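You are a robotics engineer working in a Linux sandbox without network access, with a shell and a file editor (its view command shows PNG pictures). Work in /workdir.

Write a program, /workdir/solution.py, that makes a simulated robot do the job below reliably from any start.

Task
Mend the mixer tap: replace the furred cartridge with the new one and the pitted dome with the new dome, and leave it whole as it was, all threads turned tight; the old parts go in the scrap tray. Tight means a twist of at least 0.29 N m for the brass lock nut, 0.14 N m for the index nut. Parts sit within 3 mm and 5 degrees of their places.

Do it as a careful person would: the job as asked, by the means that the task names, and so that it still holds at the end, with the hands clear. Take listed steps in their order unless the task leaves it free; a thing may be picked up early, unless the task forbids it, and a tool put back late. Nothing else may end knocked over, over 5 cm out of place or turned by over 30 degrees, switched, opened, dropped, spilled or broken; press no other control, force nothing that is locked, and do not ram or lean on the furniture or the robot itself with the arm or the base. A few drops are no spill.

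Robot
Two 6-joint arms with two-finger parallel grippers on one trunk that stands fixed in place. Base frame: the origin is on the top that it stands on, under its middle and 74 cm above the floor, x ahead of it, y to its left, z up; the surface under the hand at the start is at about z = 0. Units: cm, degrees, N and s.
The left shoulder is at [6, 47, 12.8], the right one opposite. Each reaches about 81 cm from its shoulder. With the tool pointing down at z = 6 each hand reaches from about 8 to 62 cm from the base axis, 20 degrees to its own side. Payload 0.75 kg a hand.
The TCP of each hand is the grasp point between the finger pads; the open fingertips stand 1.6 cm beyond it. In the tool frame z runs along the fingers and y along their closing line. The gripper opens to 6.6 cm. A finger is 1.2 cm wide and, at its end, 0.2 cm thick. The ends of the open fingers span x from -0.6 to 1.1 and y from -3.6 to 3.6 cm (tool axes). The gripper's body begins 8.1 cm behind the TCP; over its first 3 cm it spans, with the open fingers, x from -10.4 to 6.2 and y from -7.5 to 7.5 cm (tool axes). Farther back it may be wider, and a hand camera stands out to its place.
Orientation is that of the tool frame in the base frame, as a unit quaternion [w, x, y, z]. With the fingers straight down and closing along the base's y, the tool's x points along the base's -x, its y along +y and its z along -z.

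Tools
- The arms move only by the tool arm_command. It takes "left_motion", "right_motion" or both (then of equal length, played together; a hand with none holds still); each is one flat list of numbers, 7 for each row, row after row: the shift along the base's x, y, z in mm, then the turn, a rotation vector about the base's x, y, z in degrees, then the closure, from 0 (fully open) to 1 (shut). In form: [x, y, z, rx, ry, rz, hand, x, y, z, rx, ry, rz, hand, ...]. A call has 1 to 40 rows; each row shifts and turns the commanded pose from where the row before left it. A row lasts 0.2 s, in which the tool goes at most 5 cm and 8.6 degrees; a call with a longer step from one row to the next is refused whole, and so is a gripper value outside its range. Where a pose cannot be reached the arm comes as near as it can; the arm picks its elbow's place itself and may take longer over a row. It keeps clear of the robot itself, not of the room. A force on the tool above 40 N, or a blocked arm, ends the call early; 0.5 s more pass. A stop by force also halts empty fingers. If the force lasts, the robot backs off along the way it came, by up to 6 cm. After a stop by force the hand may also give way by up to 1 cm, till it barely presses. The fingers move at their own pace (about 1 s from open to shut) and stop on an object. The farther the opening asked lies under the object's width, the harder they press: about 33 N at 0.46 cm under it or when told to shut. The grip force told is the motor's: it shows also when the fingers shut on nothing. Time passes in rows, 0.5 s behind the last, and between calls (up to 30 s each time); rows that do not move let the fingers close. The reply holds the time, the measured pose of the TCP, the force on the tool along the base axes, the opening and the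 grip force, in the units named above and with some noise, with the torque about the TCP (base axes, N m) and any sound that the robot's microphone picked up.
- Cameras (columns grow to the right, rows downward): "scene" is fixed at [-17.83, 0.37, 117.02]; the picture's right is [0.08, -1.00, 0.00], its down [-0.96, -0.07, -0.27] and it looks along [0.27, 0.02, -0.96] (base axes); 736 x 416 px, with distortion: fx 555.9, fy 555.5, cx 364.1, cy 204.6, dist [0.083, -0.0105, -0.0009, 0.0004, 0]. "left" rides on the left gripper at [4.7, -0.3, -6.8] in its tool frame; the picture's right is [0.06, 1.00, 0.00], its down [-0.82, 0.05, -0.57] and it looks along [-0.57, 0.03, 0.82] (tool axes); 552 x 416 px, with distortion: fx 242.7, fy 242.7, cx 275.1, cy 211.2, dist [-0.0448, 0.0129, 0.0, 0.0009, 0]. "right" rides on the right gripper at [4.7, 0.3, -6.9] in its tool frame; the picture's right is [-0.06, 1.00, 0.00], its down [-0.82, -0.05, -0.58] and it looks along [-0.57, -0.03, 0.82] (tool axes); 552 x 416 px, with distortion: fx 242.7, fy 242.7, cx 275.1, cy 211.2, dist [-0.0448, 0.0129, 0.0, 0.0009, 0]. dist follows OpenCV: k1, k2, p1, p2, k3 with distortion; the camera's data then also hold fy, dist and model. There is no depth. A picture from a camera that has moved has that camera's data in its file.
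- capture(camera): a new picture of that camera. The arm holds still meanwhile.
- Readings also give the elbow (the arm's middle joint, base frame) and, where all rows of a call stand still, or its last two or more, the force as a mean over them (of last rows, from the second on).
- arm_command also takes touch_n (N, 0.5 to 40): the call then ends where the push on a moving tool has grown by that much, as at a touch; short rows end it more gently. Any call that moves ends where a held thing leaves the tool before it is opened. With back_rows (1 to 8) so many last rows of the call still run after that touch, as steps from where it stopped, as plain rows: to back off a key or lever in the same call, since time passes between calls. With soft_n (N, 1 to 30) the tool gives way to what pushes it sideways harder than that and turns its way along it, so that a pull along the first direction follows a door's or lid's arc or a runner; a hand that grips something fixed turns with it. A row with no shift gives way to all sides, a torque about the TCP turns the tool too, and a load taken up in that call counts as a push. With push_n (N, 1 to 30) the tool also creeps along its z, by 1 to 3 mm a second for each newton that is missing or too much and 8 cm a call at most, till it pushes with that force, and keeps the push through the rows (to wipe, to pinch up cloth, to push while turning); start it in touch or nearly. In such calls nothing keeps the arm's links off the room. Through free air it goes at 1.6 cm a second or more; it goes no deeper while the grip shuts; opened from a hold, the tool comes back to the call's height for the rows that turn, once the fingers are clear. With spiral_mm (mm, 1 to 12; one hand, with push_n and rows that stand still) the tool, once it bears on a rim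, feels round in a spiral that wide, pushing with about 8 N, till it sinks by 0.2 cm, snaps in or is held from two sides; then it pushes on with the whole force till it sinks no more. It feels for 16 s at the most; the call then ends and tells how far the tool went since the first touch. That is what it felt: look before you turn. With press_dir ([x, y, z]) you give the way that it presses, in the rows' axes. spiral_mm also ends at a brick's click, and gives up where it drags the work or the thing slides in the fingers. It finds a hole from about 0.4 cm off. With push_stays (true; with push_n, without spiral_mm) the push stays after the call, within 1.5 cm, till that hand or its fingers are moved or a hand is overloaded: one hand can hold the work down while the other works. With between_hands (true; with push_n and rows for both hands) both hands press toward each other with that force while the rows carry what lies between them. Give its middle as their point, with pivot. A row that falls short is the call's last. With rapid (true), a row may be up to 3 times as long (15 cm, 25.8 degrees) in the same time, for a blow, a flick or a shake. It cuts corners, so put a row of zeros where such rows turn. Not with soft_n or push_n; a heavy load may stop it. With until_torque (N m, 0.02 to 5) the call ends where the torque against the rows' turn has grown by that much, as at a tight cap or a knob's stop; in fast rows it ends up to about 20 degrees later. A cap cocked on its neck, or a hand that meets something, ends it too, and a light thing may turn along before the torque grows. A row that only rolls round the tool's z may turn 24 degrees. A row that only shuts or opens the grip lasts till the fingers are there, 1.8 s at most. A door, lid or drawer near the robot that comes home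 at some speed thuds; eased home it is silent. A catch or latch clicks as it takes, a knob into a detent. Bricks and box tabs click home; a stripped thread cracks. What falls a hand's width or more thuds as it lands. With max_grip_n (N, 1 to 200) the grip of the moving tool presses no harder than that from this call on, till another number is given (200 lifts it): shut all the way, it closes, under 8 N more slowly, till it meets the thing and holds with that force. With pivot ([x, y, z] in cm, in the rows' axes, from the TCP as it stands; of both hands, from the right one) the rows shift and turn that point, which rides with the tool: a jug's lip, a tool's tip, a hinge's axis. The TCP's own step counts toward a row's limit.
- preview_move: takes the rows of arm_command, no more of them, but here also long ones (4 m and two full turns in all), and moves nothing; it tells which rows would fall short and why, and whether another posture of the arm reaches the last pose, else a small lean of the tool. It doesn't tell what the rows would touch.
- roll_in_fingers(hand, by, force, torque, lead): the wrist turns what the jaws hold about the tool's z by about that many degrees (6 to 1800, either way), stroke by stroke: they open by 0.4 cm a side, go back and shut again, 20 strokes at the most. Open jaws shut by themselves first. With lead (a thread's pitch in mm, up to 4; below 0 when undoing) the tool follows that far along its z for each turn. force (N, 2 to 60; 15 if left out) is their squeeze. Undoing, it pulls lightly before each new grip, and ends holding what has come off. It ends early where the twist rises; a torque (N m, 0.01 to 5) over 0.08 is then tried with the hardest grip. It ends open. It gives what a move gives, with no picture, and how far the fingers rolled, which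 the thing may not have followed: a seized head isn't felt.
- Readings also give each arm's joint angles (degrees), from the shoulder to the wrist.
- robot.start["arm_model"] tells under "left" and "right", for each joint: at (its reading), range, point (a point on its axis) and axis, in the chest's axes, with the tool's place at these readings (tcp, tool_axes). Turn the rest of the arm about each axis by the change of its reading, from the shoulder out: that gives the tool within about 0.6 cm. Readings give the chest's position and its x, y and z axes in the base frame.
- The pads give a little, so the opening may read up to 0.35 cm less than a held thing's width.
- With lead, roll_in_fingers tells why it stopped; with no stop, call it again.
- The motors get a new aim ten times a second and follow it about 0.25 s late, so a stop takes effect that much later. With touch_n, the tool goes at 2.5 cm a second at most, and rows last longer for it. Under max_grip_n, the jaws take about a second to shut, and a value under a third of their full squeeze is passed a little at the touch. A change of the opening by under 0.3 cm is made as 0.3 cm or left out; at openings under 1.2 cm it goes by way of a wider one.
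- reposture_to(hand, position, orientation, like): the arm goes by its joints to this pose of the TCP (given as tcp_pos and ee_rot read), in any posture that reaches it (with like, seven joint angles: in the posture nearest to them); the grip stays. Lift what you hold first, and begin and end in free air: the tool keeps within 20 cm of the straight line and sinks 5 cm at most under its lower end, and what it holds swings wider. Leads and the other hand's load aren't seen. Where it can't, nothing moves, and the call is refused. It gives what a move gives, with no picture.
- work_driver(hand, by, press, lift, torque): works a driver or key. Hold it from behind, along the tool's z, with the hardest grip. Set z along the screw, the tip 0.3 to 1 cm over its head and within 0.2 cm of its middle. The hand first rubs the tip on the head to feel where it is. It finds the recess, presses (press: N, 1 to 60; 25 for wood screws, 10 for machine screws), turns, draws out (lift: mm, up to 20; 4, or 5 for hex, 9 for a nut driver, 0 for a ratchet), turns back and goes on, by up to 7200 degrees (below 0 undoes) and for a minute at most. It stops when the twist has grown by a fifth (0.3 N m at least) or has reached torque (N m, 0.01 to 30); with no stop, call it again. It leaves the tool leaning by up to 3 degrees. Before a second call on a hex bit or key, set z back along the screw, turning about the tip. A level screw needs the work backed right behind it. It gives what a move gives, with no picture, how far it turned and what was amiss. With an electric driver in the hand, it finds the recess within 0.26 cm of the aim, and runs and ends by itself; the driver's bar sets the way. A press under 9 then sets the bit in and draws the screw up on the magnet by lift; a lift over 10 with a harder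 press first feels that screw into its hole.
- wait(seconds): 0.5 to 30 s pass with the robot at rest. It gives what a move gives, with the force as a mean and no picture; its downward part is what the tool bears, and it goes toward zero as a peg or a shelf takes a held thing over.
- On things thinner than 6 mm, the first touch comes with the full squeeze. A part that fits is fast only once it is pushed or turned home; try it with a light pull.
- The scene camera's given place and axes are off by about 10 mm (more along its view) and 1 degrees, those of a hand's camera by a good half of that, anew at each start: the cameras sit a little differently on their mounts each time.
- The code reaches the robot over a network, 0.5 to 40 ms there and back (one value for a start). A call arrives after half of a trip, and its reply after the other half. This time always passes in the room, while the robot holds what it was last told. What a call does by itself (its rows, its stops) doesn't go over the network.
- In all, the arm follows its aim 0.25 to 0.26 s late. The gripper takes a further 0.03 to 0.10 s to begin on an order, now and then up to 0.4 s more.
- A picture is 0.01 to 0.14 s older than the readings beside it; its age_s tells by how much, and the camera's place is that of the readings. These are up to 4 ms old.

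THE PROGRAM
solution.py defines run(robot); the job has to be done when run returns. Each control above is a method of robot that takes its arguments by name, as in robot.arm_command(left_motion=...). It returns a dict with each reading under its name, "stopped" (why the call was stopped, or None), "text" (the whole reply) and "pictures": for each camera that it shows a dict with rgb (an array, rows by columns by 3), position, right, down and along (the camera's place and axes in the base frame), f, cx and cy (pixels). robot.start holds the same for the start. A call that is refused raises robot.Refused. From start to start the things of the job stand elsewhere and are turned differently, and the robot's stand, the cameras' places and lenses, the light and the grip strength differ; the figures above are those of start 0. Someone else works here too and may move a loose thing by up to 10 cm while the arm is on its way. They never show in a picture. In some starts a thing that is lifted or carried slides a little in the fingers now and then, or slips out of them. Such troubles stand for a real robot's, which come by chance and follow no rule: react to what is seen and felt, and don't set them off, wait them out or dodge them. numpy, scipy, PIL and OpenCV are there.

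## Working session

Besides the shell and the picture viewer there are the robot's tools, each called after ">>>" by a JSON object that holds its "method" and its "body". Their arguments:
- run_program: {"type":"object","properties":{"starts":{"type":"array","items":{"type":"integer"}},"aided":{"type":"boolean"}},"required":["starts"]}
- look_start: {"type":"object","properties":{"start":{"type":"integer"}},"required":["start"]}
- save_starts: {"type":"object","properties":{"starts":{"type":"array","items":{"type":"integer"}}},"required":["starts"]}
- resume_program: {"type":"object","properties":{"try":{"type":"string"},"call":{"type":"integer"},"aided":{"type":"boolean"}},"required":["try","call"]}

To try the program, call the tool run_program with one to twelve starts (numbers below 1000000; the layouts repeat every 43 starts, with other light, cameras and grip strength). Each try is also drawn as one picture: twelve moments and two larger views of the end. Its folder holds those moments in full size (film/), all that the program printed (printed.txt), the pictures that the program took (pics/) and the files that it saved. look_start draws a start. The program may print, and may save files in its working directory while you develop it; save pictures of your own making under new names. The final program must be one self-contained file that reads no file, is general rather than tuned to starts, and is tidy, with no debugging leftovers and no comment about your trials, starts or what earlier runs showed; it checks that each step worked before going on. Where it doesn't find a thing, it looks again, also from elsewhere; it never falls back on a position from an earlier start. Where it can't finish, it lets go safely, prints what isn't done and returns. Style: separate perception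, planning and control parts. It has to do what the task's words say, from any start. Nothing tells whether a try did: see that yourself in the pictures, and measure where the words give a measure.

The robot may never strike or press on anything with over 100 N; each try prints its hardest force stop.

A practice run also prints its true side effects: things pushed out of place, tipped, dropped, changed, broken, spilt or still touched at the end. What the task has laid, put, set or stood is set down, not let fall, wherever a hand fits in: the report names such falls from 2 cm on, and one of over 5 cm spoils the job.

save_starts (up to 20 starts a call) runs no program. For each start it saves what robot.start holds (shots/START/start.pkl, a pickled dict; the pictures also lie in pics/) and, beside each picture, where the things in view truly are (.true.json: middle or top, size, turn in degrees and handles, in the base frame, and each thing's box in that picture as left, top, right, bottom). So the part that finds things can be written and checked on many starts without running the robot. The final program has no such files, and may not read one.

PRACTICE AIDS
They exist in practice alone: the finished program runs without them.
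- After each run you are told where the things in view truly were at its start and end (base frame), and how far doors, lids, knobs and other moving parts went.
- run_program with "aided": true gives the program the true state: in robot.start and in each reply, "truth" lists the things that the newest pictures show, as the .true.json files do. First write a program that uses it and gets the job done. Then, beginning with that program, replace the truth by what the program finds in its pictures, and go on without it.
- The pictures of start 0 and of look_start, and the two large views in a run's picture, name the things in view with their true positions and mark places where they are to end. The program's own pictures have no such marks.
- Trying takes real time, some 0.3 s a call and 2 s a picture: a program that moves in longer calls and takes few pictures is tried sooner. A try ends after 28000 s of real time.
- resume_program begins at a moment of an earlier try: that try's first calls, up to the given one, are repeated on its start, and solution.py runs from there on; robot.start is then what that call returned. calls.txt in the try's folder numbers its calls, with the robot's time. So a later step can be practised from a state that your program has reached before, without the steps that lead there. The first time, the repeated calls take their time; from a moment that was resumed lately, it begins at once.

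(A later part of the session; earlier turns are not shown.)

>>> {"method": "run_program", "body": {"starts": [502,503,504,505,506,507,508,509,510,511,512,572]}}

```text
start 502: the program ran to its end; ended at 1259 s after 1151 calls; force stops 0; side effects: none; picture: runs/090_start502/film.png
truly, at the start (base frame, cm): new cartridge middle [9.2, 4.0, 5.0], turned -66.0 degrees; new dome middle [28.1, -11.6, 2.2], turned 166.0 degrees; tap lever middle [17.3, 3.0, 19.0], turned -150.0 degrees; index nut middle [19.0, 0.0, 20.5], turned -150.0 degrees; pitted dome middle [19.0, 0.0, 15.1], turned -150.0 degrees; mixer scrap top [14.0, -26.3, 0.4], turned -114.0 degrees; scrap tray middle [14.0, -26.3, 1.3], turned -114.0 degrees; tap leaflet middle [51.3, 29.3, 13.3], turned -101.0 degrees; large float middle [0.0, -24.0, 1.3], turned -79.0 degrees
truly, at the end (base frame, cm): new dome middle [19.1, 0.0, 15.1], turned -119.0 degrees; tap lever middle [17.3, 3.0, 19.0], turned -151.0 degrees; index nut middle [19.0, 0.0, 20.5], turned -62.0 degrees; furred cartridge middle [12.6, -22.2, 5.4], turned -149.0 degrees; pitted dome middle [15.3, -28.9, 2.6], turned 150.0 degrees; mixer scrap top [14.0, -26.3, 0.4], turned -114.0 degrees; tap leaflet middle [51.3, 29.3, 13.3], turned -101.0 degrees; easing oil cap middle [61.0, -58.0, 15.2], turned -103.0 degrees; tap grease lid middle [59.0, -45.0, 4.2], turned -86.0 degrees; scrap tray middle [14.0, -26.3, 1.3], turned -114.0 degrees; easing oil can middle [61.0, -58.0, 8.0], turned -103.0 degrees; tap grease tub middle [59.0, -45.0, 2.4], turned -86.0 degrees
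The lock nut is tightened to about 0.51 N m.
The index nut is tightened to about 0.39 N m.
The tap is mended.

start 503: the program ran to its end; ended at 1197 s after 1099 calls; force stops 0; side effects: none; picture: runs/090_start503/film.png
truly, at the start (base frame, cm): new cartridge middle [19.9, -14.3, 5.0], turned 93.0 degrees; new dome middle [5.6, -13.8, 2.2], turned 48.0 degrees; tap lever middle [22.3, -2.0, 19.0], turned -150.0 degrees; index nut middle [24.0, -5.0, 20.5], turned -150.0 degrees; pitted dome middle [24.0, -5.0, 15.1], turned -150.0 degrees; mixer scrap top [37.9, -22.0, 0.4], turned 127.0 degrees; tap leaflet middle [39.1, 26.1, 13.3], turned -89.0 degrees; scrap tray middle [37.9, -22.0, 1.3], turned 127.0 degrees; large float middle [5.0, -29.0, 1.3], turned -79.0 degrees
truly, at the end (base frame, cm): new dome middle [24.0, -5.1, 15.1], turned 30.0 degrees; tap lever middle [22.3, -2.0, 19.0], turned -150.0 degrees; index nut middle [24.0, -5.0, 20.5], turned -100.0 degrees; furred cartridge middle [33.4, -21.4, 5.4], turned -180.0 degrees; pitted dome middle [40.8, -22.6, 2.6], turned -135.0 degrees; mixer scrap top [37.9, -22.0, 0.4], turned 127.0 degrees; tap leaflet middle [39.1, 26.1, 13.3], turned -89.0 degrees; easing oil cap middle [66.0, -63.0, 15.2], turned -103.0 degrees; scrap tray middle [37.9, -22.0, 1.3], turned 127.0 degrees
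The lock nut is tightened to about 0.64 N m.
The index nut is tightened to about 0.35 N m.
The tap is mended.

start 504: the program ran to its end; ended at 1274 s after 1175 calls; force stops 0; side effects: none; picture: runs/090_start504/film.png
truly, at the start (base frame, cm): new cartridge middle [9.6, -2.8, 5.0], turned -43.0 degrees; new dome middle [19.6, -4.3, 2.2], turned 163.0 degrees; tap lever middle [27.3, -2.0, 19.0], turned -150.0 degrees; index nut middle [29.0, -5.0, 20.5], turned -150.0 degrees; pitted dome middle [29.0, -5.0, 15.1], turned -150.0 degrees; mixer scrap top [38.2, -35.4, 0.4], turned -96.0 degrees; scrap tray middle [38.2, -35.4, 1.3], turned -96.0 degrees; large float middle [10.0, -29.0, 1.3], turned -79.0 degrees; tap leaflet middle [55.2, 26.4, 13.3], turned -77.0 degrees
truly, at the end (base frame, cm): new dome middle [29.0, -4.9, 15.1], turned -3.0 degrees; tap lever middle [27.3, -2.1, 19.0], turned -150.0 degrees; index nut middle [29.0, -5.0, 20.5], turned -72.0 degrees; furred cartridge middle [35.4, -31.9, 5.4], turned 150.0 degrees; pitted dome middle [40.2, -37.4, 2.6], turned 90.0 degrees; mixer scrap top [38.2, -35.4, 0.4], turned -96.0 degrees; scrap tray middle [38.2, -35.4, 1.3], turned -96.0 degrees; tap leaflet middle [55.2, 26.4, 13.3], turned -77.0 degrees; large float middle [10.0, -29.0, 1.3], turned -79.0 degrees
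The lock nut is tightened to about 0.56 N m.
The index nut is tightened to about 0.24 N m.
The tap is mended.

start 505: the program ran to its end; ended at 1229 s after 1126 calls; force stops 0; side effects: none; picture: runs/090_start505/film.png
truly, at the start (base frame, cm): new cartridge middle [12.9, -15.0, 5.0], turned 57.0 degrees; new dome middle [39.5, -14.5, 2.2], turned -138.0 degrees; tap lever middle [27.3, -2.0, 19.0], turned -150.0 degrees; index nut middle [29.0, -5.0, 20.5], turned -150.0 degrees; pitted dome middle [29.0, -5.0, 15.1], turned -150.0 degrees; mixer scrap top [32.1, -29.8, 0.4], turned -36.0 degrees; tap leaflet middle [50.1, 35.8, 13.3], turned -85.0 degrees; scrap tray middle [32.1, -29.8, 1.3], turned -36.0 degrees; large float middle [10.0, -29.0, 1.3], turned -79.0 degrees
truly, at the end (base frame, cm): new dome middle [29.0, -5.0, 15.1], turned -18.0 degrees; tap lever middle [27.3, -2.0, 19.0], turned -150.0 degrees; index nut middle [29.0, -5.0, 20.5], turned -73.0 degrees; furred cartridge middle [31.3, -25.5, 5.4], turned -164.0 degrees; pitted dome middle [32.6, -32.9, 2.6], turned 150.0 degrees; mixer scrap top [32.2, -29.8, 0.4], turned -36.0 degrees; tap leaflet middle [50.1, 35.8, 13.3], turned -85.0 degrees; scrap tray middle [32.2, -29.8, 1.3], turned -36.0 degrees; large float middle [10.0, -29.0, 1.3], turned -79.0 degrees
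The lock nut is tightened to about 0.56 N m.
The index nut is tightened to about 0.35 N m.
The tap is mended.

start 506: the program ran to its end; ended at 1331 s after 1156 calls; force stops 0; side effects: none; picture: runs/090_start506/film.png
truly, at the start (base frame, cm): new cartridge middle [20.1, -14.3, 5.0], turned -107.0 degrees; new dome middle [14.8, -2.4, 2.2], turned 89.0 degrees; tap lever middle [22.3, 3.0, 19.0], turned -150.0 degrees; index nut middle [24.0, 0.0, 20.5], turned -150.0 degrees; pitted dome middle [24.0, 0.0, 15.1], turned -150.0 degrees; mixer scrap top [22.2, -29.2, 0.4], turned -56.0 degrees; tap leaflet middle [49.1, 38.3, 13.3], turned -83.0 degrees; scrap tray middle [22.2, -29.2, 1.3], turned -56.0 degrees; large float middle [5.0, -24.0, 1.3], turned -79.0 degrees
truly, at the end (base frame, cm): new dome middle [24.0, 0.0, 15.1], turned 151.0 degrees; tap lever middle [22.3, 3.0, 19.0], turned -151.0 degrees; index nut middle [24.0, 0.0, 20.5], turned -63.0 degrees; furred cartridge middle [23.1, -24.7, 5.4], turned -149.0 degrees; pitted dome middle [21.6, -32.0, 2.6], turned -130.0 degrees; mixer scrap top [22.2, -29.2, 0.4], turned -56.0 degrees; tap leaflet middle [49.1, 38.3, 13.3], turned -83.0 degrees; scrap tray middle [22.2, -29.2, 1.3], turned -56.0 degrees; easing oil cap middle [66.0, -58.0, 15.2], turned -103.0 degrees
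The lock nut is tightened to about 0.53 N m.
The index nut is tightened to about 0.23 N m.
The tap is mended.

start 507: the program ran to its end; ended at 1306 s after 1137 calls; force stops 0; side effects: none; picture: runs/090_start507/film.png
truly, at the start (base frame, cm): new cartridge middle [15.1, -21.8, 5.0], turned 60.0 degrees; new dome middle [13.3, -6.6, 2.2], turned -19.0 degrees; tap lever middle [22.3, 3.0, 19.0], turned -150.0 degrees; index nut middle [24.0, 0.0, 20.5], turned -150.0 degrees; pitted dome middle [24.0, 0.0, 15.1], turned -150.0 degrees; mixer scrap top [35.2, -21.5, 0.4], turned 68.0 degrees; tap leaflet middle [38.8, 43.9, 13.3], turned -71.0 degrees; scrap tray middle [35.2, -21.5, 1.3], turned 68.0 degrees; large float middle [5.0, -24.0, 1.3], turned -79.0 degrees
truly, at the end (base frame, cm): new dome middle [23.9, 0.0, 15.1], turned 71.0 degrees; tap lever middle [22.3, 3.0, 19.0], turned -151.0 degrees; index nut middle [24.0, 0.0, 20.5], turned -80.0 degrees; furred cartridge middle [33.5, -17.3, 5.4], turned -149.0 degrees; pitted dome middle [36.3, -24.3, 2.6], turned 166.0 degrees; mixer scrap top [35.2, -21.5, 0.4], turned 68.0 degrees; tap leaflet middle [38.8, 43.9, 13.3], turned -71.0 degrees; easing oil cap middle [66.0, -58.0, 15.2], turned -103.0 degrees; scrap tray middle [35.2, -21.5, 1.3], turned 68.0 degrees
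The lock nut is not where it was; trying again.
The lock nut is tightened to about 0.50 N m.
The index nut is tightened to about 0.24 N m.
The tap is mended.

start 508: the program ran to its end; ended at 1385 s after 1181 calls; force stops 0; side effects: none; picture: runs/090_start508/film.png
truly, at the start (base frame, cm): new cartridge middle [43.5, -6.0, 5.0], turned -169.0 degrees; new dome middle [30.3, -14.8, 2.2], turned 140.0 degrees; tap lever middle [22.3, 3.0, 19.0], turned -150.0 degrees; index nut middle [24.0, 0.0, 20.5], turned -150.0 degrees; pitted dome middle [24.0, 0.0, 15.1], turned -150.0 degrees; mixer scrap top [24.8, -31.8, 0.4], turned -78.0 degrees; tap leaflet middle [42.6, 42.7, 13.3], turned -79.0 degrees; scrap tray middle [24.8, -31.8, 1.3], turned -78.0 degrees; large float middle [5.0, -24.0, 1.3], turned -79.0 degrees
truly, at the end (base frame, cm): new cartridge middle [24.0, 0.0, 15.6], turned -139.0 degrees; new dome middle [24.0, 0.1, 15.1], turned 140.0 degrees; tap lever middle [22.3, 3.0, 19.0], turned -151.0 degrees; index nut middle [24.0, 0.0, 20.5], turned -128.0 degrees; furred cartridge middle [27.4, -27.8, 5.4], turned -163.0 degrees; pitted dome middle [23.3, -34.2, 2.6], turned -163.0 degrees; mixer scrap top [24.8, -31.8, 0.4], turned -78.0 degrees; tap leaflet middle [42.6, 42.7, 13.3], turned -79.0 degrees; scrap tray middle [24.8, -31.8, 1.3], turned -78.0 degrees; easing oil cap middle [66.0, -58.0, 15.2], turned -103.0 degrees
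The lock nut is tightened to about 0.53 N m.
The index nut is tightened to about 0.27 N m.
The tap is mended.

start 509: the program ran to its end; ended at 1259 s after 1144 calls; force stops 0; side effects: none; picture: runs/090_start509/film.png
truly, at the start (base frame, cm): new cartridge middle [24.1, -12.5, 5.0], turned -162.0 degrees; new dome middle [41.9, -0.7, 2.2], turned -167.0 degrees; tap lever middle [17.3, 3.0, 19.0], turned -150.0 degrees; index nut middle [19.0, 0.0, 20.5], turned -150.0 degrees; pitted dome middle [19.0, 0.0, 15.1], turned -150.0 degrees; mixer scrap top [13.2, -26.3, 0.4], turned -76.0 degrees; tap leaflet middle [40.1, 38.6, 13.3], turned -103.0 degrees; scrap tray middle [13.2, -26.3, 1.3], turned -76.0 degrees; large float middle [0.0, -24.0, 1.3], turned -79.0 degrees
truly, at the end (base frame, cm): new dome middle [19.0, -0.1, 15.1], turned -138.0 degrees; tap lever middle [17.3, 3.0, 19.0], turned -150.0 degrees; index nut middle [19.0, 0.0, 20.5], turned -61.0 degrees; furred cartridge middle [15.6, -22.7, 5.4], turned -165.0 degrees; pitted dome middle [11.9, -29.1, 2.6], turned -165.0 degrees; tap leaflet middle [40.1, 38.6, 13.3], turned -103.0 degrees; easing oil cap middle [61.0, -58.0, 15.2], turned -103.0 degrees; tap grease lid middle [59.0, -45.0, 4.2], turned -86.0 degrees; easing oil can middle [61.0, -58.0, 8.0], turned -103.0 degrees; scrap tray middle [13.2, -26.3, 1.3], turned -76.0 degrees; tap grease tub middle [59.0, -45.0, 2.4], turned -86.0 degrees
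The lock nut is tightened to about 0.55 N m.
The index nut is tightened to about 0.34 N m.
The tap is mended.

start 510: the program ran to its end; ended at 1587 s after 1323 calls; force stops 0; side effects: none; picture: runs/090_start510/film.png
truly, at the start (base frame, cm): new cartridge middle [44.2, -7.3, 5.0], turned 99.0 degrees; new dome middle [18.5, -5.9, 2.2], turned 170.0 degrees; tap lever middle [27.3, -2.0, 19.0], turned -150.0 degrees; index nut middle [29.0, -5.0, 20.5], turned -150.0 degrees; pitted dome middle [29.0, -5.0, 15.1], turned -150.0 degrees; mixer scrap top [24.6, -38.3, 0.4], turned -90.0 degrees; scrap tray middle [24.6, -38.3, 1.3], turned -90.0 degrees; large float middle [10.0, -29.0, 1.3], turned -79.0 degrees; tap leaflet middle [60.8, 26.0, 13.3], turned -99.0 degrees
truly, at the end (base frame, cm): new dome middle [29.0, -4.9, 15.1], turned 49.0 degrees; tap lever middle [27.4, -2.0, 19.0], turned -151.0 degrees; index nut middle [29.0, -5.0, 20.5], turned -84.0 degrees; furred cartridge middle [27.8, -35.1, 5.4], turned -180.0 degrees; pitted dome middle [22.5, -40.4, 2.6], turned 106.0 degrees; mixer scrap top [24.7, -38.3, 0.4], turned -90.0 degrees; scrap tray middle [24.7, -38.3, 1.3], turned -90.0 degrees; large float middle [10.0, -29.0, 1.3], turned -79.0 degrees; tap leaflet middle [60.8, 26.0, 13.3], turned -99.0 degrees
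The part left the fingers; trying again.
The part left the fingers; trying again.
The part left the fingers; trying again.
The part left the fingers; trying again.
The lock nut is tightened to about 0.61 N m.
The index nut is tightened to about 0.24 N m.
The tap is mended.

start 511: the program ran to its end; ended at 1383 s after 1214 calls; force stops 0; side effects: none; picture: runs/090_start511/film.png
truly, at the start (base frame, cm): new cartridge middle [12.6, -3.8, 5.0], turned 123.0 degrees; new dome middle [37.0, -7.7, 2.2], turned 134.0 degrees; tap lever middle [22.3, 3.0, 19.0], turned -150.0 degrees; index nut middle [24.0, 0.0, 20.5], turned -150.0 degrees; pitted dome middle [24.0, 0.0, 15.1], turned -150.0 degrees; mixer scrap top [36.3, -23.4, 0.4], turned -150.0 degrees; tap leaflet middle [46.2, 30.5, 13.3], turned -76.0 degrees; scrap tray middle [36.3, -23.4, 1.3], turned -150.0 degrees; large float middle [5.0, -24.0, 1.3], turned -79.0 degrees
truly, at the end (base frame, cm): new dome middle [24.0, 0.1, 15.1], turned 105.0 degrees; tap lever middle [22.2, 2.9, 19.0], turned -148.0 degrees; index nut middle [24.0, 0.0, 20.5], turned -85.0 degrees; furred cartridge middle [37.3, -19.1, 5.4], turned -131.0 degrees; pitted dome middle [35.6, -26.2, 2.6], turned 180.0 degrees; mixer scrap top [36.3, -23.4, 0.4], turned -150.0 degrees; tap leaflet middle [46.2, 30.5, 13.3], turned -76.0 degrees; scrap tray middle [36.3, -23.4, 1.3], turned -150.0 degrees; easing oil cap middle [66.0, -58.0, 15.2], turned -103.0 degrees
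The part left the fingers; trying again.
The lock nut is tightened to about 0.61 N m.
The index nut is tightened to about 0.24 N m.
The tap is mended.

start 512: the program ran to its end; ended at 1386 s after 1222 calls; force stops 0; side effects: none; picture: runs/090_start512/film.png
truly, at the start (base frame, cm): new cartridge middle [39.3, -4.2, 5.0], turned -111.0 degrees; new dome middle [19.3, -14.5, 2.2], turned -105.0 degrees; tap lever middle [12.3, 3.0, 19.0], turned -150.0 degrees; index nut middle [14.0, 0.0, 20.5], turned -150.0 degrees; pitted dome middle [14.0, 0.0, 15.1], turned -150.0 degrees; mixer scrap top [17.3, -27.2, 0.4], turned 95.0 degrees; tap leaflet middle [37.4, 37.1, 13.3], turned -83.0 degrees; scrap tray middle [17.3, -27.2, 1.3], turned 95.0 degrees
truly, at the end (base frame, cm): new dome middle [14.0, 0.0, 15.1], turned -105.0 degrees; tap lever middle [12.3, 2.9, 19.0], turned -150.0 degrees; index nut middle [14.0, 0.0, 20.5], turned -109.0 degrees; furred cartridge middle [13.8, -24.3, 5.4], turned -136.0 degrees; pitted dome middle [19.7, -29.0, 2.6], turned 180.0 degrees; tap leaflet middle [37.4, 37.1, 13.3], turned -83.0 degrees; easing oil cap middle [56.0, -58.0, 15.2], turned -103.0 degrees; tap grease lid middle [54.0, -45.0, 4.2], turned -86.0 degrees; easing oil can middle [56.0, -58.0, 8.0], turned -103.0 degrees; tap grease tub middle [54.0, -45.0, 2.4], turned -86.0 degrees; scrap tray middle [17.3, -27.2, 1.3], turned 95.0 degrees
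The lock nut is tightened to about 0.53 N m.
The part left the fingers; trying again.
The index nut is tightened to about 0.28 N m.
The tap is mended.

start 572: the program ran to its end; ended at 1548 s after 1266 calls; force stops 0; side effects: none; picture: runs/090_start572/film.png
truly, at the start (base frame, cm): new cartridge middle [32.0, 10.9, 5.0], turned 52.0 degrees; new dome middle [18.8, -0.1, 2.2], turned -117.0 degrees; tap lever middle [32.3, -2.0, 19.0], turned -150.0 degrees; index nut middle [34.0, -5.0, 20.5], turned -150.0 degrees; pitted dome middle [34.0, -5.0, 15.1], turned -150.0 degrees; mixer scrap top [40.9, -22.5, 0.4], turned -82.0 degrees; scrap tray middle [40.9, -22.5, 1.3], turned -82.0 degrees; tap leaflet middle [52.3, 33.4, 13.3], turned -110.0 degrees; large float middle [15.0, -29.0, 1.3], turned -79.0 degrees
truly, at the end (base frame, cm): new cartridge middle [34.0, -5.0, 15.6], turned 67.0 degrees; new dome middle [34.0, -4.9, 15.1], turned 137.0 degrees; brass lock nut middle [34.0, -5.0, 14.7], turned -23.0 degrees; tap lever middle [32.2, -2.1, 19.0], turned -149.0 degrees; index nut middle [34.0, -5.0, 20.5], turned 166.0 degrees; furred cartridge middle [37.2, -19.7, 5.4], turned -152.0 degrees; pitted dome middle [43.3, -24.3, 2.6], turned 117.0 degrees; mixer scrap top [40.9, -22.5, 0.4], turned -82.0 degrees; tap leaflet middle [52.3, 33.4, 13.3], turned -110.0 degrees; large float middle [15.0, -29.0, 1.3], turned -79.0 degrees; small float middle [7.0, -65.0, 1.1], turned -7.0 degrees
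The lock nut is tightened to about 0.57 N m.
The index nut is tightened to about 0.34 N m.
The tap is mended.
```

View /workdir/runs/090_start510/film.png

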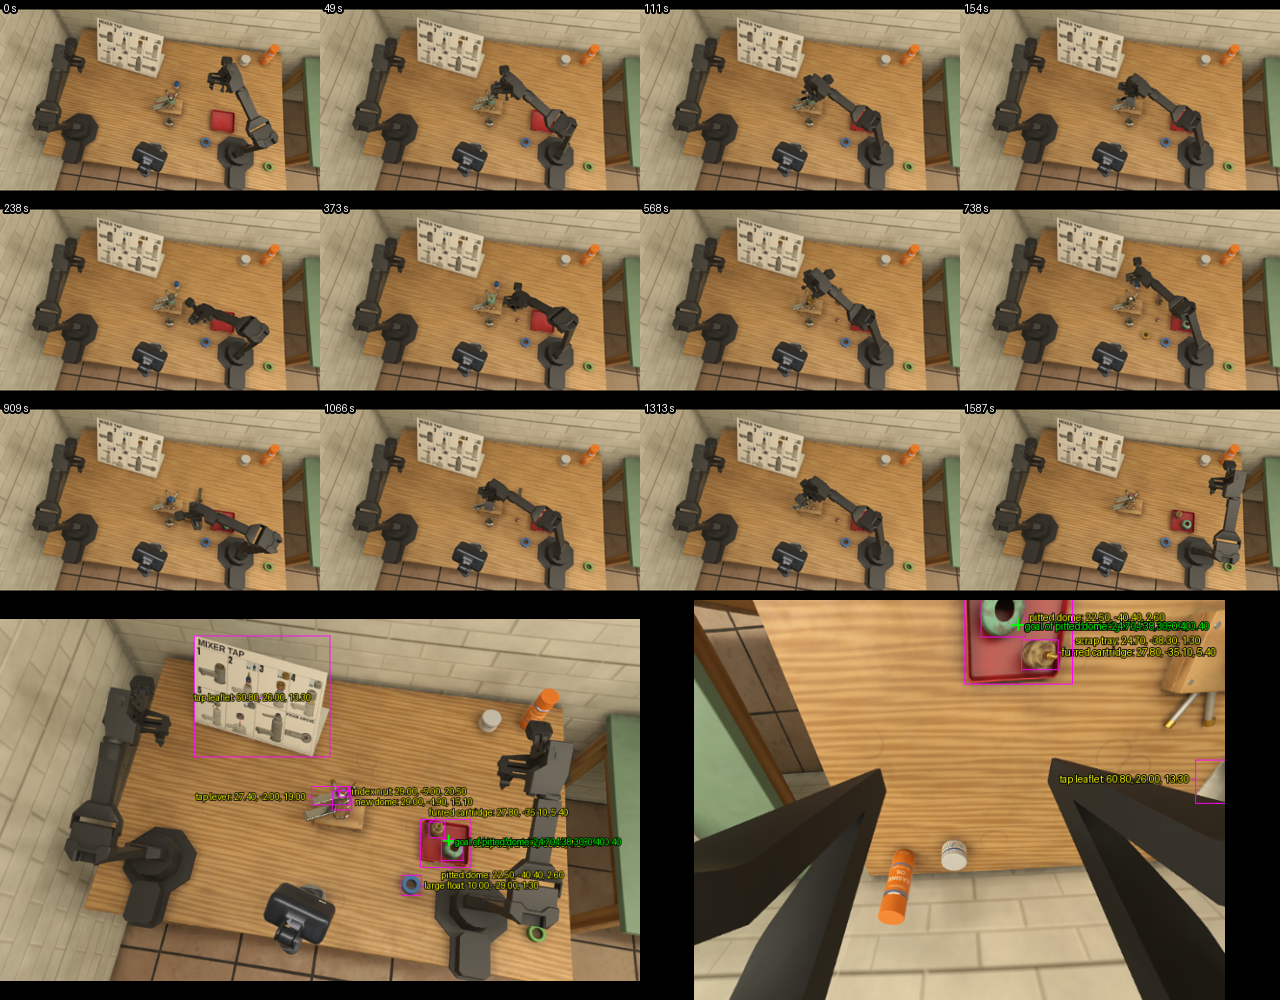

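View /workdir/runs/090_start572/film.png

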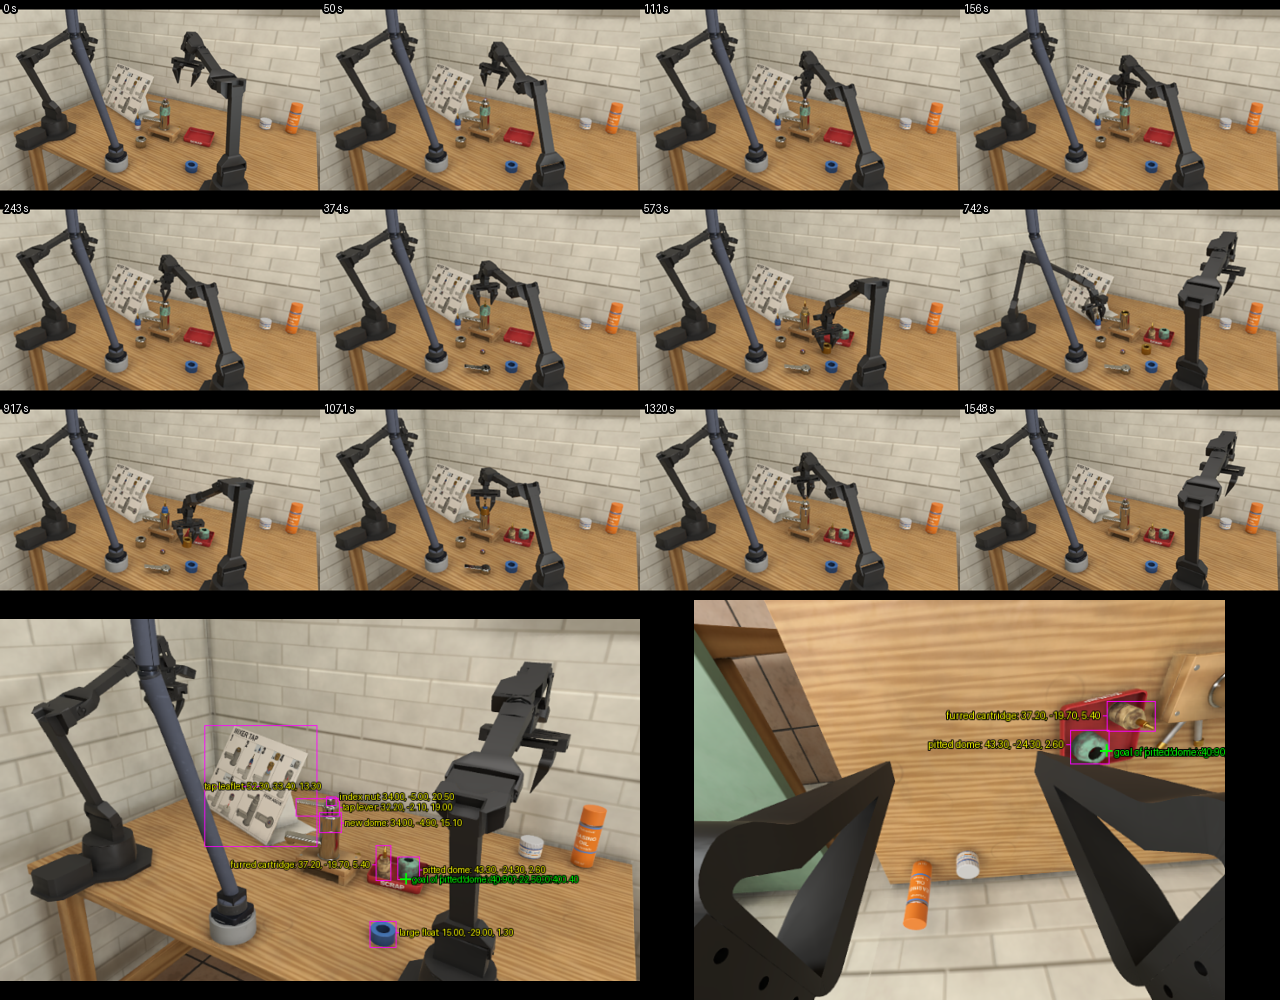

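```bash
cd /workdir; cp -r dev dev_bak90; cmp solution.py solution_v6.py && echo same; ls runs/090_start510; for s in 510 511 512; do echo == $s; grep -n -i "stop\|thud\|left the" runs/090_start$s/calls.txt | head -12 | cut -c1-200; done
```

```text
same
calls.txt
film
film.png
pics
printed.txt
solution.py
== 510
== 511
== 512
```

>>> {"method": "run_program", "body": {"starts": [513,514,515,516,518,519,520,521,522,523,524,525]}}

```text
start 513: the program ran to its end; ended at 1347 s after 1176 calls; force stops 0; side effects: none; picture: runs/091_start513/film.png
truly, at the start (base frame, cm): new cartridge middle [43.9, -16.5, 5.0], turned 129.0 degrees; new dome middle [11.1, -6.4, 2.2], turned -102.0 degrees; tap lever middle [22.3, 3.0, 19.0], turned -150.0 degrees; index nut middle [24.0, 0.0, 20.5], turned -150.0 degrees; pitted dome middle [24.0, 0.0, 15.1], turned -150.0 degrees; mixer scrap top [19.7, -26.7, 0.4], turned -112.0 degrees; scrap tray middle [19.7, -26.7, 1.3], turned -112.0 degrees; tap leaflet middle [51.2, 33.7, 13.3], turned -71.0 degrees; large float middle [5.0, -24.0, 1.3], turned -79.0 degrees
truly, at the end (base frame, cm): new dome middle [23.9, 0.0, 15.1], turned -133.0 degrees; tap lever middle [22.3, 3.0, 19.0], turned -150.0 degrees; index nut middle [24.0, 0.0, 20.5], turned -55.0 degrees; furred cartridge middle [17.9, -22.6, 5.4], turned -107.0 degrees; pitted dome middle [21.0, -29.5, 2.6], turned 163.0 degrees; mixer scrap top [19.7, -26.6, 0.4], turned -112.0 degrees; tap leaflet middle [51.2, 33.7, 13.3], turned -71.0 degrees; scrap tray middle [19.7, -26.6, 1.3], turned -112.0 degrees; easing oil cap middle [66.0, -58.0, 15.2], turned -103.0 degrees
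The lock nut is tightened to about 0.53 N m.
The index nut is tightened to about 0.20 N m.
The tap is mended.

start 514: the program ran to its end; ended at 1335 s after 1162 calls; force stops 0; side effects: none; picture: runs/091_start514/film.png
truly, at the start (base frame, cm): new cartridge middle [21.8, -14.9, 5.0], turned -109.0 degrees; new dome middle [47.3, -13.8, 2.2], turned -57.0 degrees; tap lever middle [22.3, 3.0, 19.0], turned -150.0 degrees; index nut middle [24.0, 0.0, 20.5], turned -150.0 degrees; pitted dome middle [24.0, 0.0, 15.1], turned -150.0 degrees; mixer scrap top [21.5, -28.2, 0.4], turned -114.0 degrees; tap leaflet middle [40.6, 40.4, 13.3], turned -94.0 degrees; scrap tray middle [21.5, -28.2, 1.3], turned -114.0 degrees; large float middle [5.0, -24.0, 1.3], turned -79.0 degrees
truly, at the end (base frame, cm): new dome middle [24.0, 0.0, 15.1], turned -27.0 degrees; tap lever middle [22.3, 3.0, 19.0], turned -150.0 degrees; index nut middle [24.0, 0.0, 20.5], turned -65.0 degrees; furred cartridge middle [19.9, -24.1, 5.4], turned -151.0 degrees; pitted dome middle [22.8, -30.9, 2.6], turned 164.0 degrees; mixer scrap top [21.5, -28.2, 0.4], turned -114.0 degrees; tap leaflet middle [40.6, 40.4, 13.3], turned -94.0 degrees; scrap tray middle [21.5, -28.2, 1.3], turned -114.0 degrees; easing oil cap middle [66.0, -58.0, 15.2], turned -103.0 degrees
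The lock nut is tightened to about 0.67 N m.
The index nut is tightened to about 0.25 N m.
The tap is mended.

start 515: the program ran to its end; ended at 1285 s after 1133 calls; force stops 0; side effects: none; picture: runs/091_start515/film.png
truly, at the start (base frame, cm): new cartridge middle [11.8, 0.5, 5.0], turned -14.0 degrees; new dome middle [0.6, -12.0, 2.2], turned -42.0 degrees; tap lever middle [17.3, 3.0, 19.0], turned -150.0 degrees; index nut middle [19.0, 0.0, 20.5], turned -150.0 degrees; pitted dome middle [19.0, 0.0, 15.1], turned -150.0 degrees; mixer scrap top [18.9, -28.3, 0.4], turned 113.0 degrees; tap leaflet middle [35.1, 40.5, 13.3], turned -70.0 degrees; scrap tray middle [18.9, -28.3, 1.3], turned 113.0 degrees; large float middle [0.0, -24.0, 1.3], turned -79.0 degrees
truly, at the end (base frame, cm): new dome middle [19.0, 0.1, 15.1], turned 153.0 degrees; tap lever middle [17.3, 3.0, 19.0], turned -151.0 degrees; index nut middle [19.0, 0.0, 20.5], turned -60.0 degrees; furred cartridge middle [20.6, -24.0, 5.4], turned -165.0 degrees; pitted dome middle [17.9, -31.0, 2.6], turned -164.0 degrees; mixer scrap top [18.9, -28.3, 0.4], turned 113.0 degrees; tap leaflet middle [35.1, 40.5, 13.3], turned -70.0 degrees; easing oil cap middle [61.0, -58.0, 15.2], turned -103.0 degrees; scrap tray middle [18.9, -28.3, 1.3], turned 113.0 degrees; tap grease lid middle [59.0, -45.0, 4.2], turned -86.0 degrees; easing oil can middle [61.0, -58.0, 8.0], turned -103.0 degrees; tap grease tub middle [59.0, -45.0, 2.4], turned -86.0 degrees
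The lock nut is tightened to about 0.51 N m.
The index nut is tightened to about 0.23 N m.
The tap is mended.

start 516: the program ran to its end; ended at 1149 s after 1077 calls; force stops 0; side effects: none; picture: runs/091_start516/film.png
truly, at the start (base frame, cm): new cartridge middle [7.4, -9.0, 5.0], turned -125.0 degrees; new dome middle [33.2, -14.1, 2.2], turned -94.0 degrees; tap lever middle [17.3, -2.0, 19.0], turned -150.0 degrees; index nut middle [19.0, -5.0, 20.5], turned -150.0 degrees; pitted dome middle [19.0, -5.0, 15.1], turned -150.0 degrees; mixer scrap top [26.5, -38.0, 0.4], turned -91.0 degrees; tap leaflet middle [41.9, 30.2, 13.3], turned -86.0 degrees; scrap tray middle [26.5, -38.0, 1.3], turned -91.0 degrees; tap grease lid middle [59.0, -50.0, 4.2], turned -86.0 degrees; easing oil cap middle [61.0, -63.0, 15.2], turned -103.0 degrees; tap grease tub middle [59.0, -50.0, 2.4], turned -86.0 degrees
truly, at the end (base frame, cm): new dome middle [19.0, -5.0, 15.1], turned -94.0 degrees; tap lever middle [17.3, -2.0, 19.0], turned -150.0 degrees; index nut middle [19.0, -5.0, 20.5], turned -59.0 degrees; furred cartridge middle [23.2, -34.9, 5.4], turned 150.0 degrees; pitted dome middle [28.6, -40.3, 2.6], turned 180.0 degrees; mixer scrap top [26.5, -38.0, 0.4], turned -91.0 degrees; tap leaflet middle [41.9, 30.2, 13.3], turned -86.0 degrees; scrap tray middle [26.5, -38.0, 1.3], turned -91.0 degrees; easing oil cap middle [61.0, -63.0, 15.2], turned -103.0 degrees; tap grease lid middle [59.0, -50.0, 4.2], turned -86.0 degrees; tap grease tub middle [59.0, -50.0, 2.4], turned -86.0 degrees
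The lock nut is tightened to about 0.68 N m.
The index nut is tightened to about 0.23 N m.
The tap is mended.

start 518: the program ran to its end; ended at 1450 s after 1206 calls; force stops 0; side effects: none; picture: runs/091_start518/film.png
truly, at the start (base frame, cm): new cartridge middle [11.9, 0.1, 5.0], turned -48.0 degrees; new dome middle [20.5, -13.2, 2.2], turned -108.0 degrees; tap lever middle [22.3, 3.0, 19.0], turned -150.0 degrees; index nut middle [24.0, 0.0, 20.5], turned -150.0 degrees; pitted dome middle [24.0, 0.0, 15.1], turned -150.0 degrees; mixer scrap top [32.3, -31.6, 0.4], turned -84.0 degrees; tap leaflet middle [42.8, 39.8, 13.3], turned -92.0 degrees; scrap tray middle [32.3, -31.6, 1.3], turned -84.0 degrees; large float middle [5.0, -24.0, 1.3], turned -79.0 degrees
truly, at the end (base frame, cm): new dome middle [24.0, 0.1, 15.1], turned 57.0 degrees; tap lever middle [22.3, 3.0, 19.0], turned -151.0 degrees; index nut middle [24.0, 0.0, 20.5], turned -69.0 degrees; furred cartridge middle [28.9, -28.7, 5.4], turned -165.0 degrees; pitted dome middle [34.7, -33.4, 2.6], turned -164.0 degrees; mixer scrap top [32.3, -31.6, 0.4], turned -84.0 degrees; tap leaflet middle [42.8, 39.8, 13.3], turned -92.0 degrees; scrap tray middle [32.3, -31.6, 1.3], turned -84.0 degrees; easing oil cap middle [66.0, -58.0, 15.2], turned -103.0 degrees
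The lock nut is not where it was; trying again.
A pose is out of reach; trying again.
The lock nut is tightened to about 0.57 N m.
The index nut is tightened to about 0.24 N m.
The tap is mended.

start 519: the program ran to its end; ended at 1174 s after 1102 calls; force stops 0; side effects: none; picture: runs/091_start519/film.png
truly, at the start (base frame, cm): new cartridge middle [9.5, -6.8, 5.0], turned 159.0 degrees; new dome middle [29.1, -22.3, 2.2], turned -59.0 degrees; tap lever middle [17.3, -2.0, 19.0], turned -150.0 degrees; index nut middle [19.0, -5.0, 20.5], turned -150.0 degrees; pitted dome middle [19.0, -5.0, 15.1], turned -150.0 degrees; mixer scrap top [26.9, -38.0, 0.4], turned -81.0 degrees; scrap tray middle [26.9, -38.0, 1.3], turned -81.0 degrees; tap leaflet middle [45.7, 16.8, 13.3], turned -91.0 degrees; large float middle [0.0, -29.0, 1.3], turned -79.0 degrees
truly, at the end (base frame, cm): new dome middle [19.0, -5.0, 15.1], turned -29.0 degrees; tap lever middle [17.3, -2.0, 19.0], turned -150.0 degrees; index nut middle [19.0, -5.0, 20.5], turned -63.0 degrees; furred cartridge middle [23.4, -35.2, 5.4], turned -164.0 degrees; pitted dome middle [29.4, -39.7, 2.6], turned 106.0 degrees; mixer scrap top [26.9, -38.0, 0.4], turned -81.0 degrees; scrap tray middle [26.9, -38.0, 1.3], turned -81.0 degrees; easing oil cap middle [61.0, -63.0, 15.2], turned -103.0 degrees; tap leaflet middle [45.7, 16.8, 13.3], turned -91.0 degrees; tap grease lid middle [59.0, -50.0, 4.2], turned -86.0 degrees; tap grease tub middle [59.0, -50.0, 2.4], turned -86.0 degrees
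The lock nut is tightened to about 0.62 N m.
The index nut is tightened to about 0.24 N m.
The tap is mended.

start 520: the program ran to its end; ended at 1166 s after 1077 calls; force stops 0; side effects: none; picture: runs/091_start520/film.png
truly, at the start (base frame, cm): new cartridge middle [51.4, -23.1, 5.0], turned -119.0 degrees; new dome middle [10.9, -18.7, 2.2], turned -50.0 degrees; tap lever middle [27.3, -2.0, 19.0], turned -150.0 degrees; index nut middle [29.0, -5.0, 20.5], turned -150.0 degrees; pitted dome middle [29.0, -5.0, 15.1], turned -150.0 degrees; mixer scrap top [24.8, -37.7, 0.4], turned -87.0 degrees; tap leaflet middle [41.5, 27.5, 13.3], turned -83.0 degrees; scrap tray middle [24.8, -37.7, 1.3], turned -87.0 degrees; large float middle [10.0, -29.0, 1.3], turned -79.0 degrees
truly, at the end (base frame, cm): new dome middle [29.0, -5.0, 15.1], turned -64.0 degrees; tap lever middle [27.2, -2.1, 19.0], turned -149.0 degrees; index nut middle [29.0, -5.0, 20.5], turned -71.0 degrees; furred cartridge middle [27.7, -34.4, 5.4], turned -166.0 degrees; pitted dome middle [22.9, -40.1, 2.6], turned -166.0 degrees; mixer scrap top [24.8, -37.7, 0.4], turned -87.0 degrees; tap leaflet middle [41.5, 27.5, 13.3], turned -83.0 degrees; scrap tray middle [24.8, -37.7, 1.3], turned -87.0 degrees; large float middle [10.0, -29.0, 1.3], turned -79.0 degrees
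The lock nut is tightened to about 0.48 N m.
The index nut is tightened to about 0.23 N m.
The tap is mended.

start 521: the program ran to its end; ended at 1355 s after 1175 calls; force stops 0; side effects: none; picture: runs/091_start521/film.png
truly, at the start (base frame, cm): new cartridge middle [14.2, -2.5, 5.0], turned -118.0 degrees; new dome middle [39.3, -8.5, 2.2], turned -95.0 degrees; tap lever middle [22.3, 3.0, 19.0], turned -150.0 degrees; index nut middle [24.0, 0.0, 20.5], turned -150.0 degrees; pitted dome middle [24.0, 0.0, 15.1], turned -150.0 degrees; mixer scrap top [20.2, -24.7, 0.4], turned -51.0 degrees; scrap tray middle [20.2, -24.7, 1.3], turned -51.0 degrees; tap leaflet middle [53.5, 33.7, 13.3], turned -99.0 degrees; large float middle [5.0, -24.0, 1.3], turned -79.0 degrees
truly, at the end (base frame, cm): new dome middle [24.0, -0.1, 15.1], turned -111.0 degrees; tap lever middle [22.3, 2.9, 19.0], turned -150.0 degrees; index nut middle [24.0, 0.0, 20.5], turned -66.0 degrees; furred cartridge middle [20.6, -20.1, 5.4], turned -136.0 degrees; pitted dome middle [19.8, -27.6, 2.6], turned 136.0 degrees; mixer scrap top [20.2, -24.7, 0.4], turned -51.0 degrees; tap leaflet middle [53.5, 33.7, 13.3], turned -99.0 degrees; easing oil cap middle [66.0, -58.0, 15.2], turned -103.0 degrees; scrap tray middle [20.2, -24.7, 1.3], turned -51.0 degrees
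The lock nut is tightened to about 0.47 N m.
The index nut is tightened to about 0.25 N m.
The tap is mended.

start 522: the program ran to its end; ended at 1216 s after 1139 calls; force stops 0; side effects: none; picture: runs/091_start522/film.png
truly, at the start (base frame, cm): new cartridge middle [29.4, -24.8, 5.0], turned 125.0 degrees; new dome middle [6.8, -9.8, 2.2], turned -20.0 degrees; tap lever middle [17.3, -2.0, 19.0], turned -150.0 degrees; index nut middle [19.0, -5.0, 20.5], turned -150.0 degrees; pitted dome middle [19.0, -5.0, 15.1], turned -150.0 degrees; mixer scrap top [16.5, -29.1, 0.4], turned -95.0 degrees; tap leaflet middle [46.9, 30.6, 13.3], turned -78.0 degrees; easing oil cap middle [61.0, -63.0, 15.2], turned -103.0 degrees; tap grease lid middle [59.0, -50.0, 4.2], turned -86.0 degrees; scrap tray middle [16.5, -29.1, 1.3], turned -95.0 degrees; tap grease tub middle [59.0, -50.0, 2.4], turned -86.0 degrees; easing oil can middle [61.0, -63.0, 8.0], turned -103.0 degrees
truly, at the end (base frame, cm): new dome middle [19.0, -4.9, 15.1], turned 85.0 degrees; tap lever middle [17.3, -2.0, 19.0], turned -150.0 degrees; index nut middle [19.0, -5.0, 20.5], turned -105.0 degrees; furred cartridge middle [20.0, -26.2, 5.4], turned 180.0 degrees; pitted dome middle [14.2, -31.2, 2.6], turned 179.0 degrees; mixer scrap top [16.5, -29.1, 0.4], turned -95.0 degrees; tap leaflet middle [46.9, 30.6, 13.3], turned -78.0 degrees; easing oil cap middle [61.0, -63.0, 15.2], turned -103.0 degrees; scrap tray middle [16.5, -29.1, 1.3], turned -95.0 degrees; tap grease lid middle [59.0, -50.0, 4.2], turned -86.0 degrees; tap grease tub middle [59.0, -50.0, 2.4], turned -86.0 degrees
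The lock nut is tightened to about 0.54 N m.
The index nut is not where it was; trying again.
The index nut is tightened to about 0.23 N m.
The tap is mended.

start 523: the program ran to its end; ended at 1335 s after 1181 calls; force stops 0; side effects: none; picture: runs/091_start523/film.png
truly, at the start (base frame, cm): new cartridge middle [36.4, -11.4, 5.0], turned -41.0 degrees; new dome middle [15.1, -7.0, 2.2], turned 72.0 degrees; tap lever middle [22.3, 3.0, 19.0], turned -150.0 degrees; index nut middle [24.0, 0.0, 20.5], turned -150.0 degrees; pitted dome middle [24.0, 0.0, 15.1], turned -150.0 degrees; mixer scrap top [22.5, -31.9, 0.4], turned -125.0 degrees; scrap tray middle [22.5, -31.9, 1.3], turned -125.0 degrees; large float middle [5.0, -24.0, 1.3], turned -79.0 degrees
truly, at the end (base frame, cm): new dome middle [24.0, 0.0, 15.1], turned -33.0 degrees; tap lever middle [22.3, 3.0, 19.0], turned -150.0 degrees; index nut middle [24.0, 0.0, 20.5], turned -53.0 degrees; furred cartridge middle [21.7, -27.6, 5.4], turned -164.0 degrees; pitted dome middle [22.9, -34.8, 2.6], turned 152.0 degrees; mixer scrap top [22.5, -31.9, 0.4], turned -125.0 degrees; scrap tray middle [22.5, -31.9, 1.3], turned -125.0 degrees; easing oil cap middle [66.0, -58.0, 15.2], turned -103.0 degrees
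The lock nut is not where it was; trying again.
The lock nut is tightened to about 0.70 N m.
The index nut is tightened to about 0.23 N m.
The tap is mended.

start 524: the program ran to its end; ended at 1257 s after 1162 calls; force stops 0; side effects: none; picture: runs/091_start524/film.png
truly, at the start (base frame, cm): new cartridge middle [27.8, -16.5, 5.0], turned 59.0 degrees; new dome middle [16.4, -16.8, 2.2], turned -107.0 degrees; tap lever middle [22.3, -2.0, 19.0], turned -150.0 degrees; index nut middle [24.0, -5.0, 20.5], turned -150.0 degrees; pitted dome middle [24.0, -5.0, 15.1], turned -150.0 degrees; mixer scrap top [32.2, -35.4, 0.4], turned -73.0 degrees; tap leaflet middle [48.2, 34.5, 13.3], turned -86.0 degrees; scrap tray middle [32.2, -35.4, 1.3], turned -73.0 degrees; large float middle [5.0, -29.0, 1.3], turned -79.0 degrees
truly, at the end (base frame, cm): new dome middle [23.9, -5.0, 15.1], turned 117.0 degrees; tap lever middle [22.3, -2.1, 19.0], turned -149.0 degrees; index nut middle [24.0, -5.0, 20.5], turned -80.0 degrees; furred cartridge middle [34.4, -31.0, 5.4], turned -162.0 degrees; pitted dome middle [30.9, -37.7, 2.6], turned -162.0 degrees; mixer scrap top [32.2, -35.4, 0.4], turned -73.0 degrees; tap leaflet middle [48.2, 34.5, 13.3], turned -86.0 degrees; scrap tray middle [32.2, -35.4, 1.3], turned -73.0 degrees; easing oil cap middle [66.0, -63.0, 15.2], turned -103.0 degrees
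The lock nut is tightened to about 0.52 N m.
The index nut is tightened to about 0.25 N m.
The tap is mended.

start 525: the program ran to its end; ended at 1342 s after 1175 calls; force stops 0; side effects: none; picture: runs/091_start525/film.png
truly, at the start (base frame, cm): new cartridge middle [31.4, -18.4, 5.0], turned 125.0 degrees; new dome middle [49.3, -12.5, 2.2], turned -105.0 degrees; tap lever middle [32.3, -2.0, 19.0], turned -150.0 degrees; index nut middle [34.0, -5.0, 20.5], turned -150.0 degrees; pitted dome middle [34.0, -5.0, 15.1], turned -150.0 degrees; mixer scrap top [37.1, -37.9, 0.4], turned -97.0 degrees; scrap tray middle [37.1, -37.9, 1.3], turned -97.0 degrees; large float middle [15.0, -29.0, 1.3], turned -79.0 degrees
truly, at the end (base frame, cm): new dome middle [34.0, -5.1, 15.1], turned -30.0 degrees; tap lever middle [32.3, -2.0, 19.0], turned -150.0 degrees; index nut middle [34.0, -5.0, 20.5], turned -77.0 degrees; furred cartridge middle [34.3, -34.5, 5.4], turned 149.0 degrees; pitted dome middle [38.8, -40.1, 2.6], turned -167.0 degrees; mixer scrap top [37.2, -37.9, 0.4], turned -97.0 degrees; scrap tray middle [37.2, -37.9, 1.3], turned -97.0 degrees; large float middle [15.0, -29.0, 1.3], turned -79.0 degrees
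The lock nut is tightened to about 0.58 N m.
The index nut is tightened to about 0.22 N m.
The tap is mended.
```

View /workdir/runs/091_start518/film.png

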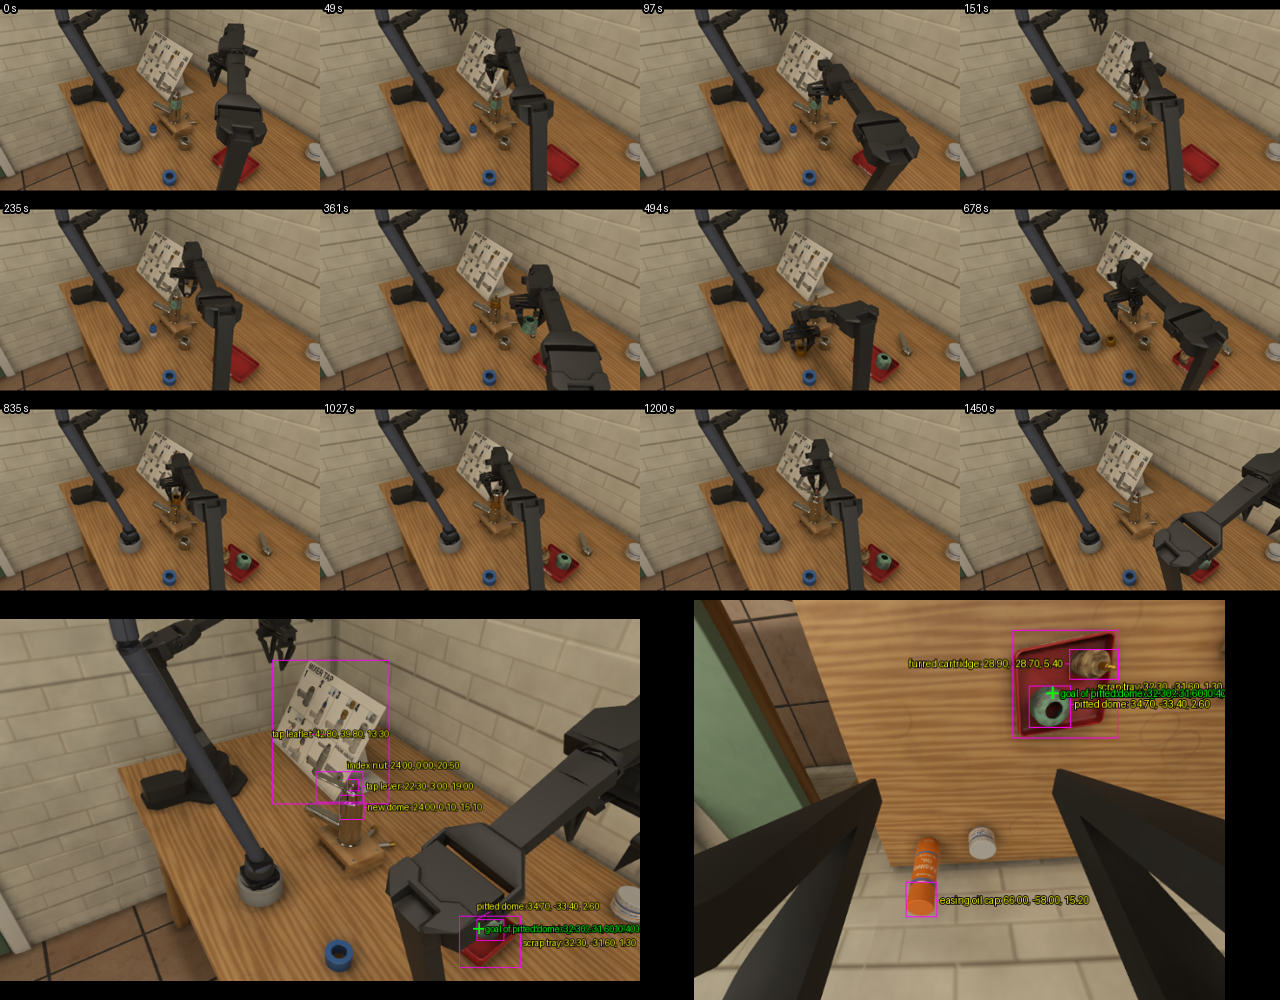

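```bash
cd /workdir; cmp solution.py solution_v6.py && cmp solution.py runs/091_start525/solution.py && echo "final = tested"; cat runs/09[01]_start*/printed.txt | grep -v tightened | sort | uniq -c; for n in "lock nut" "index nut"; do cat runs/09[01]_start*/printed.txt | grep "$n is tightened" | grep -o "[0-9]\.[0-9]*" | sort | sed -n '1p;$p' | xargs echo $n; done; grep -l "left the fingers" runs/09[01]_start*/printed.txt
```

```text
final = tested
      1 A pose is out of reach; trying again.
      1 The index nut is not where it was; trying again.
      3 The lock nut is not where it was; trying again.
      6 The part left the fingers; trying again.
     24 The tap is mended.
lock nut 0.47 0.70
index nut 0.20 0.39
runs/090_start510/printed.txt
runs/090_start511/printed.txt
runs/090_start512/printed.txt
```

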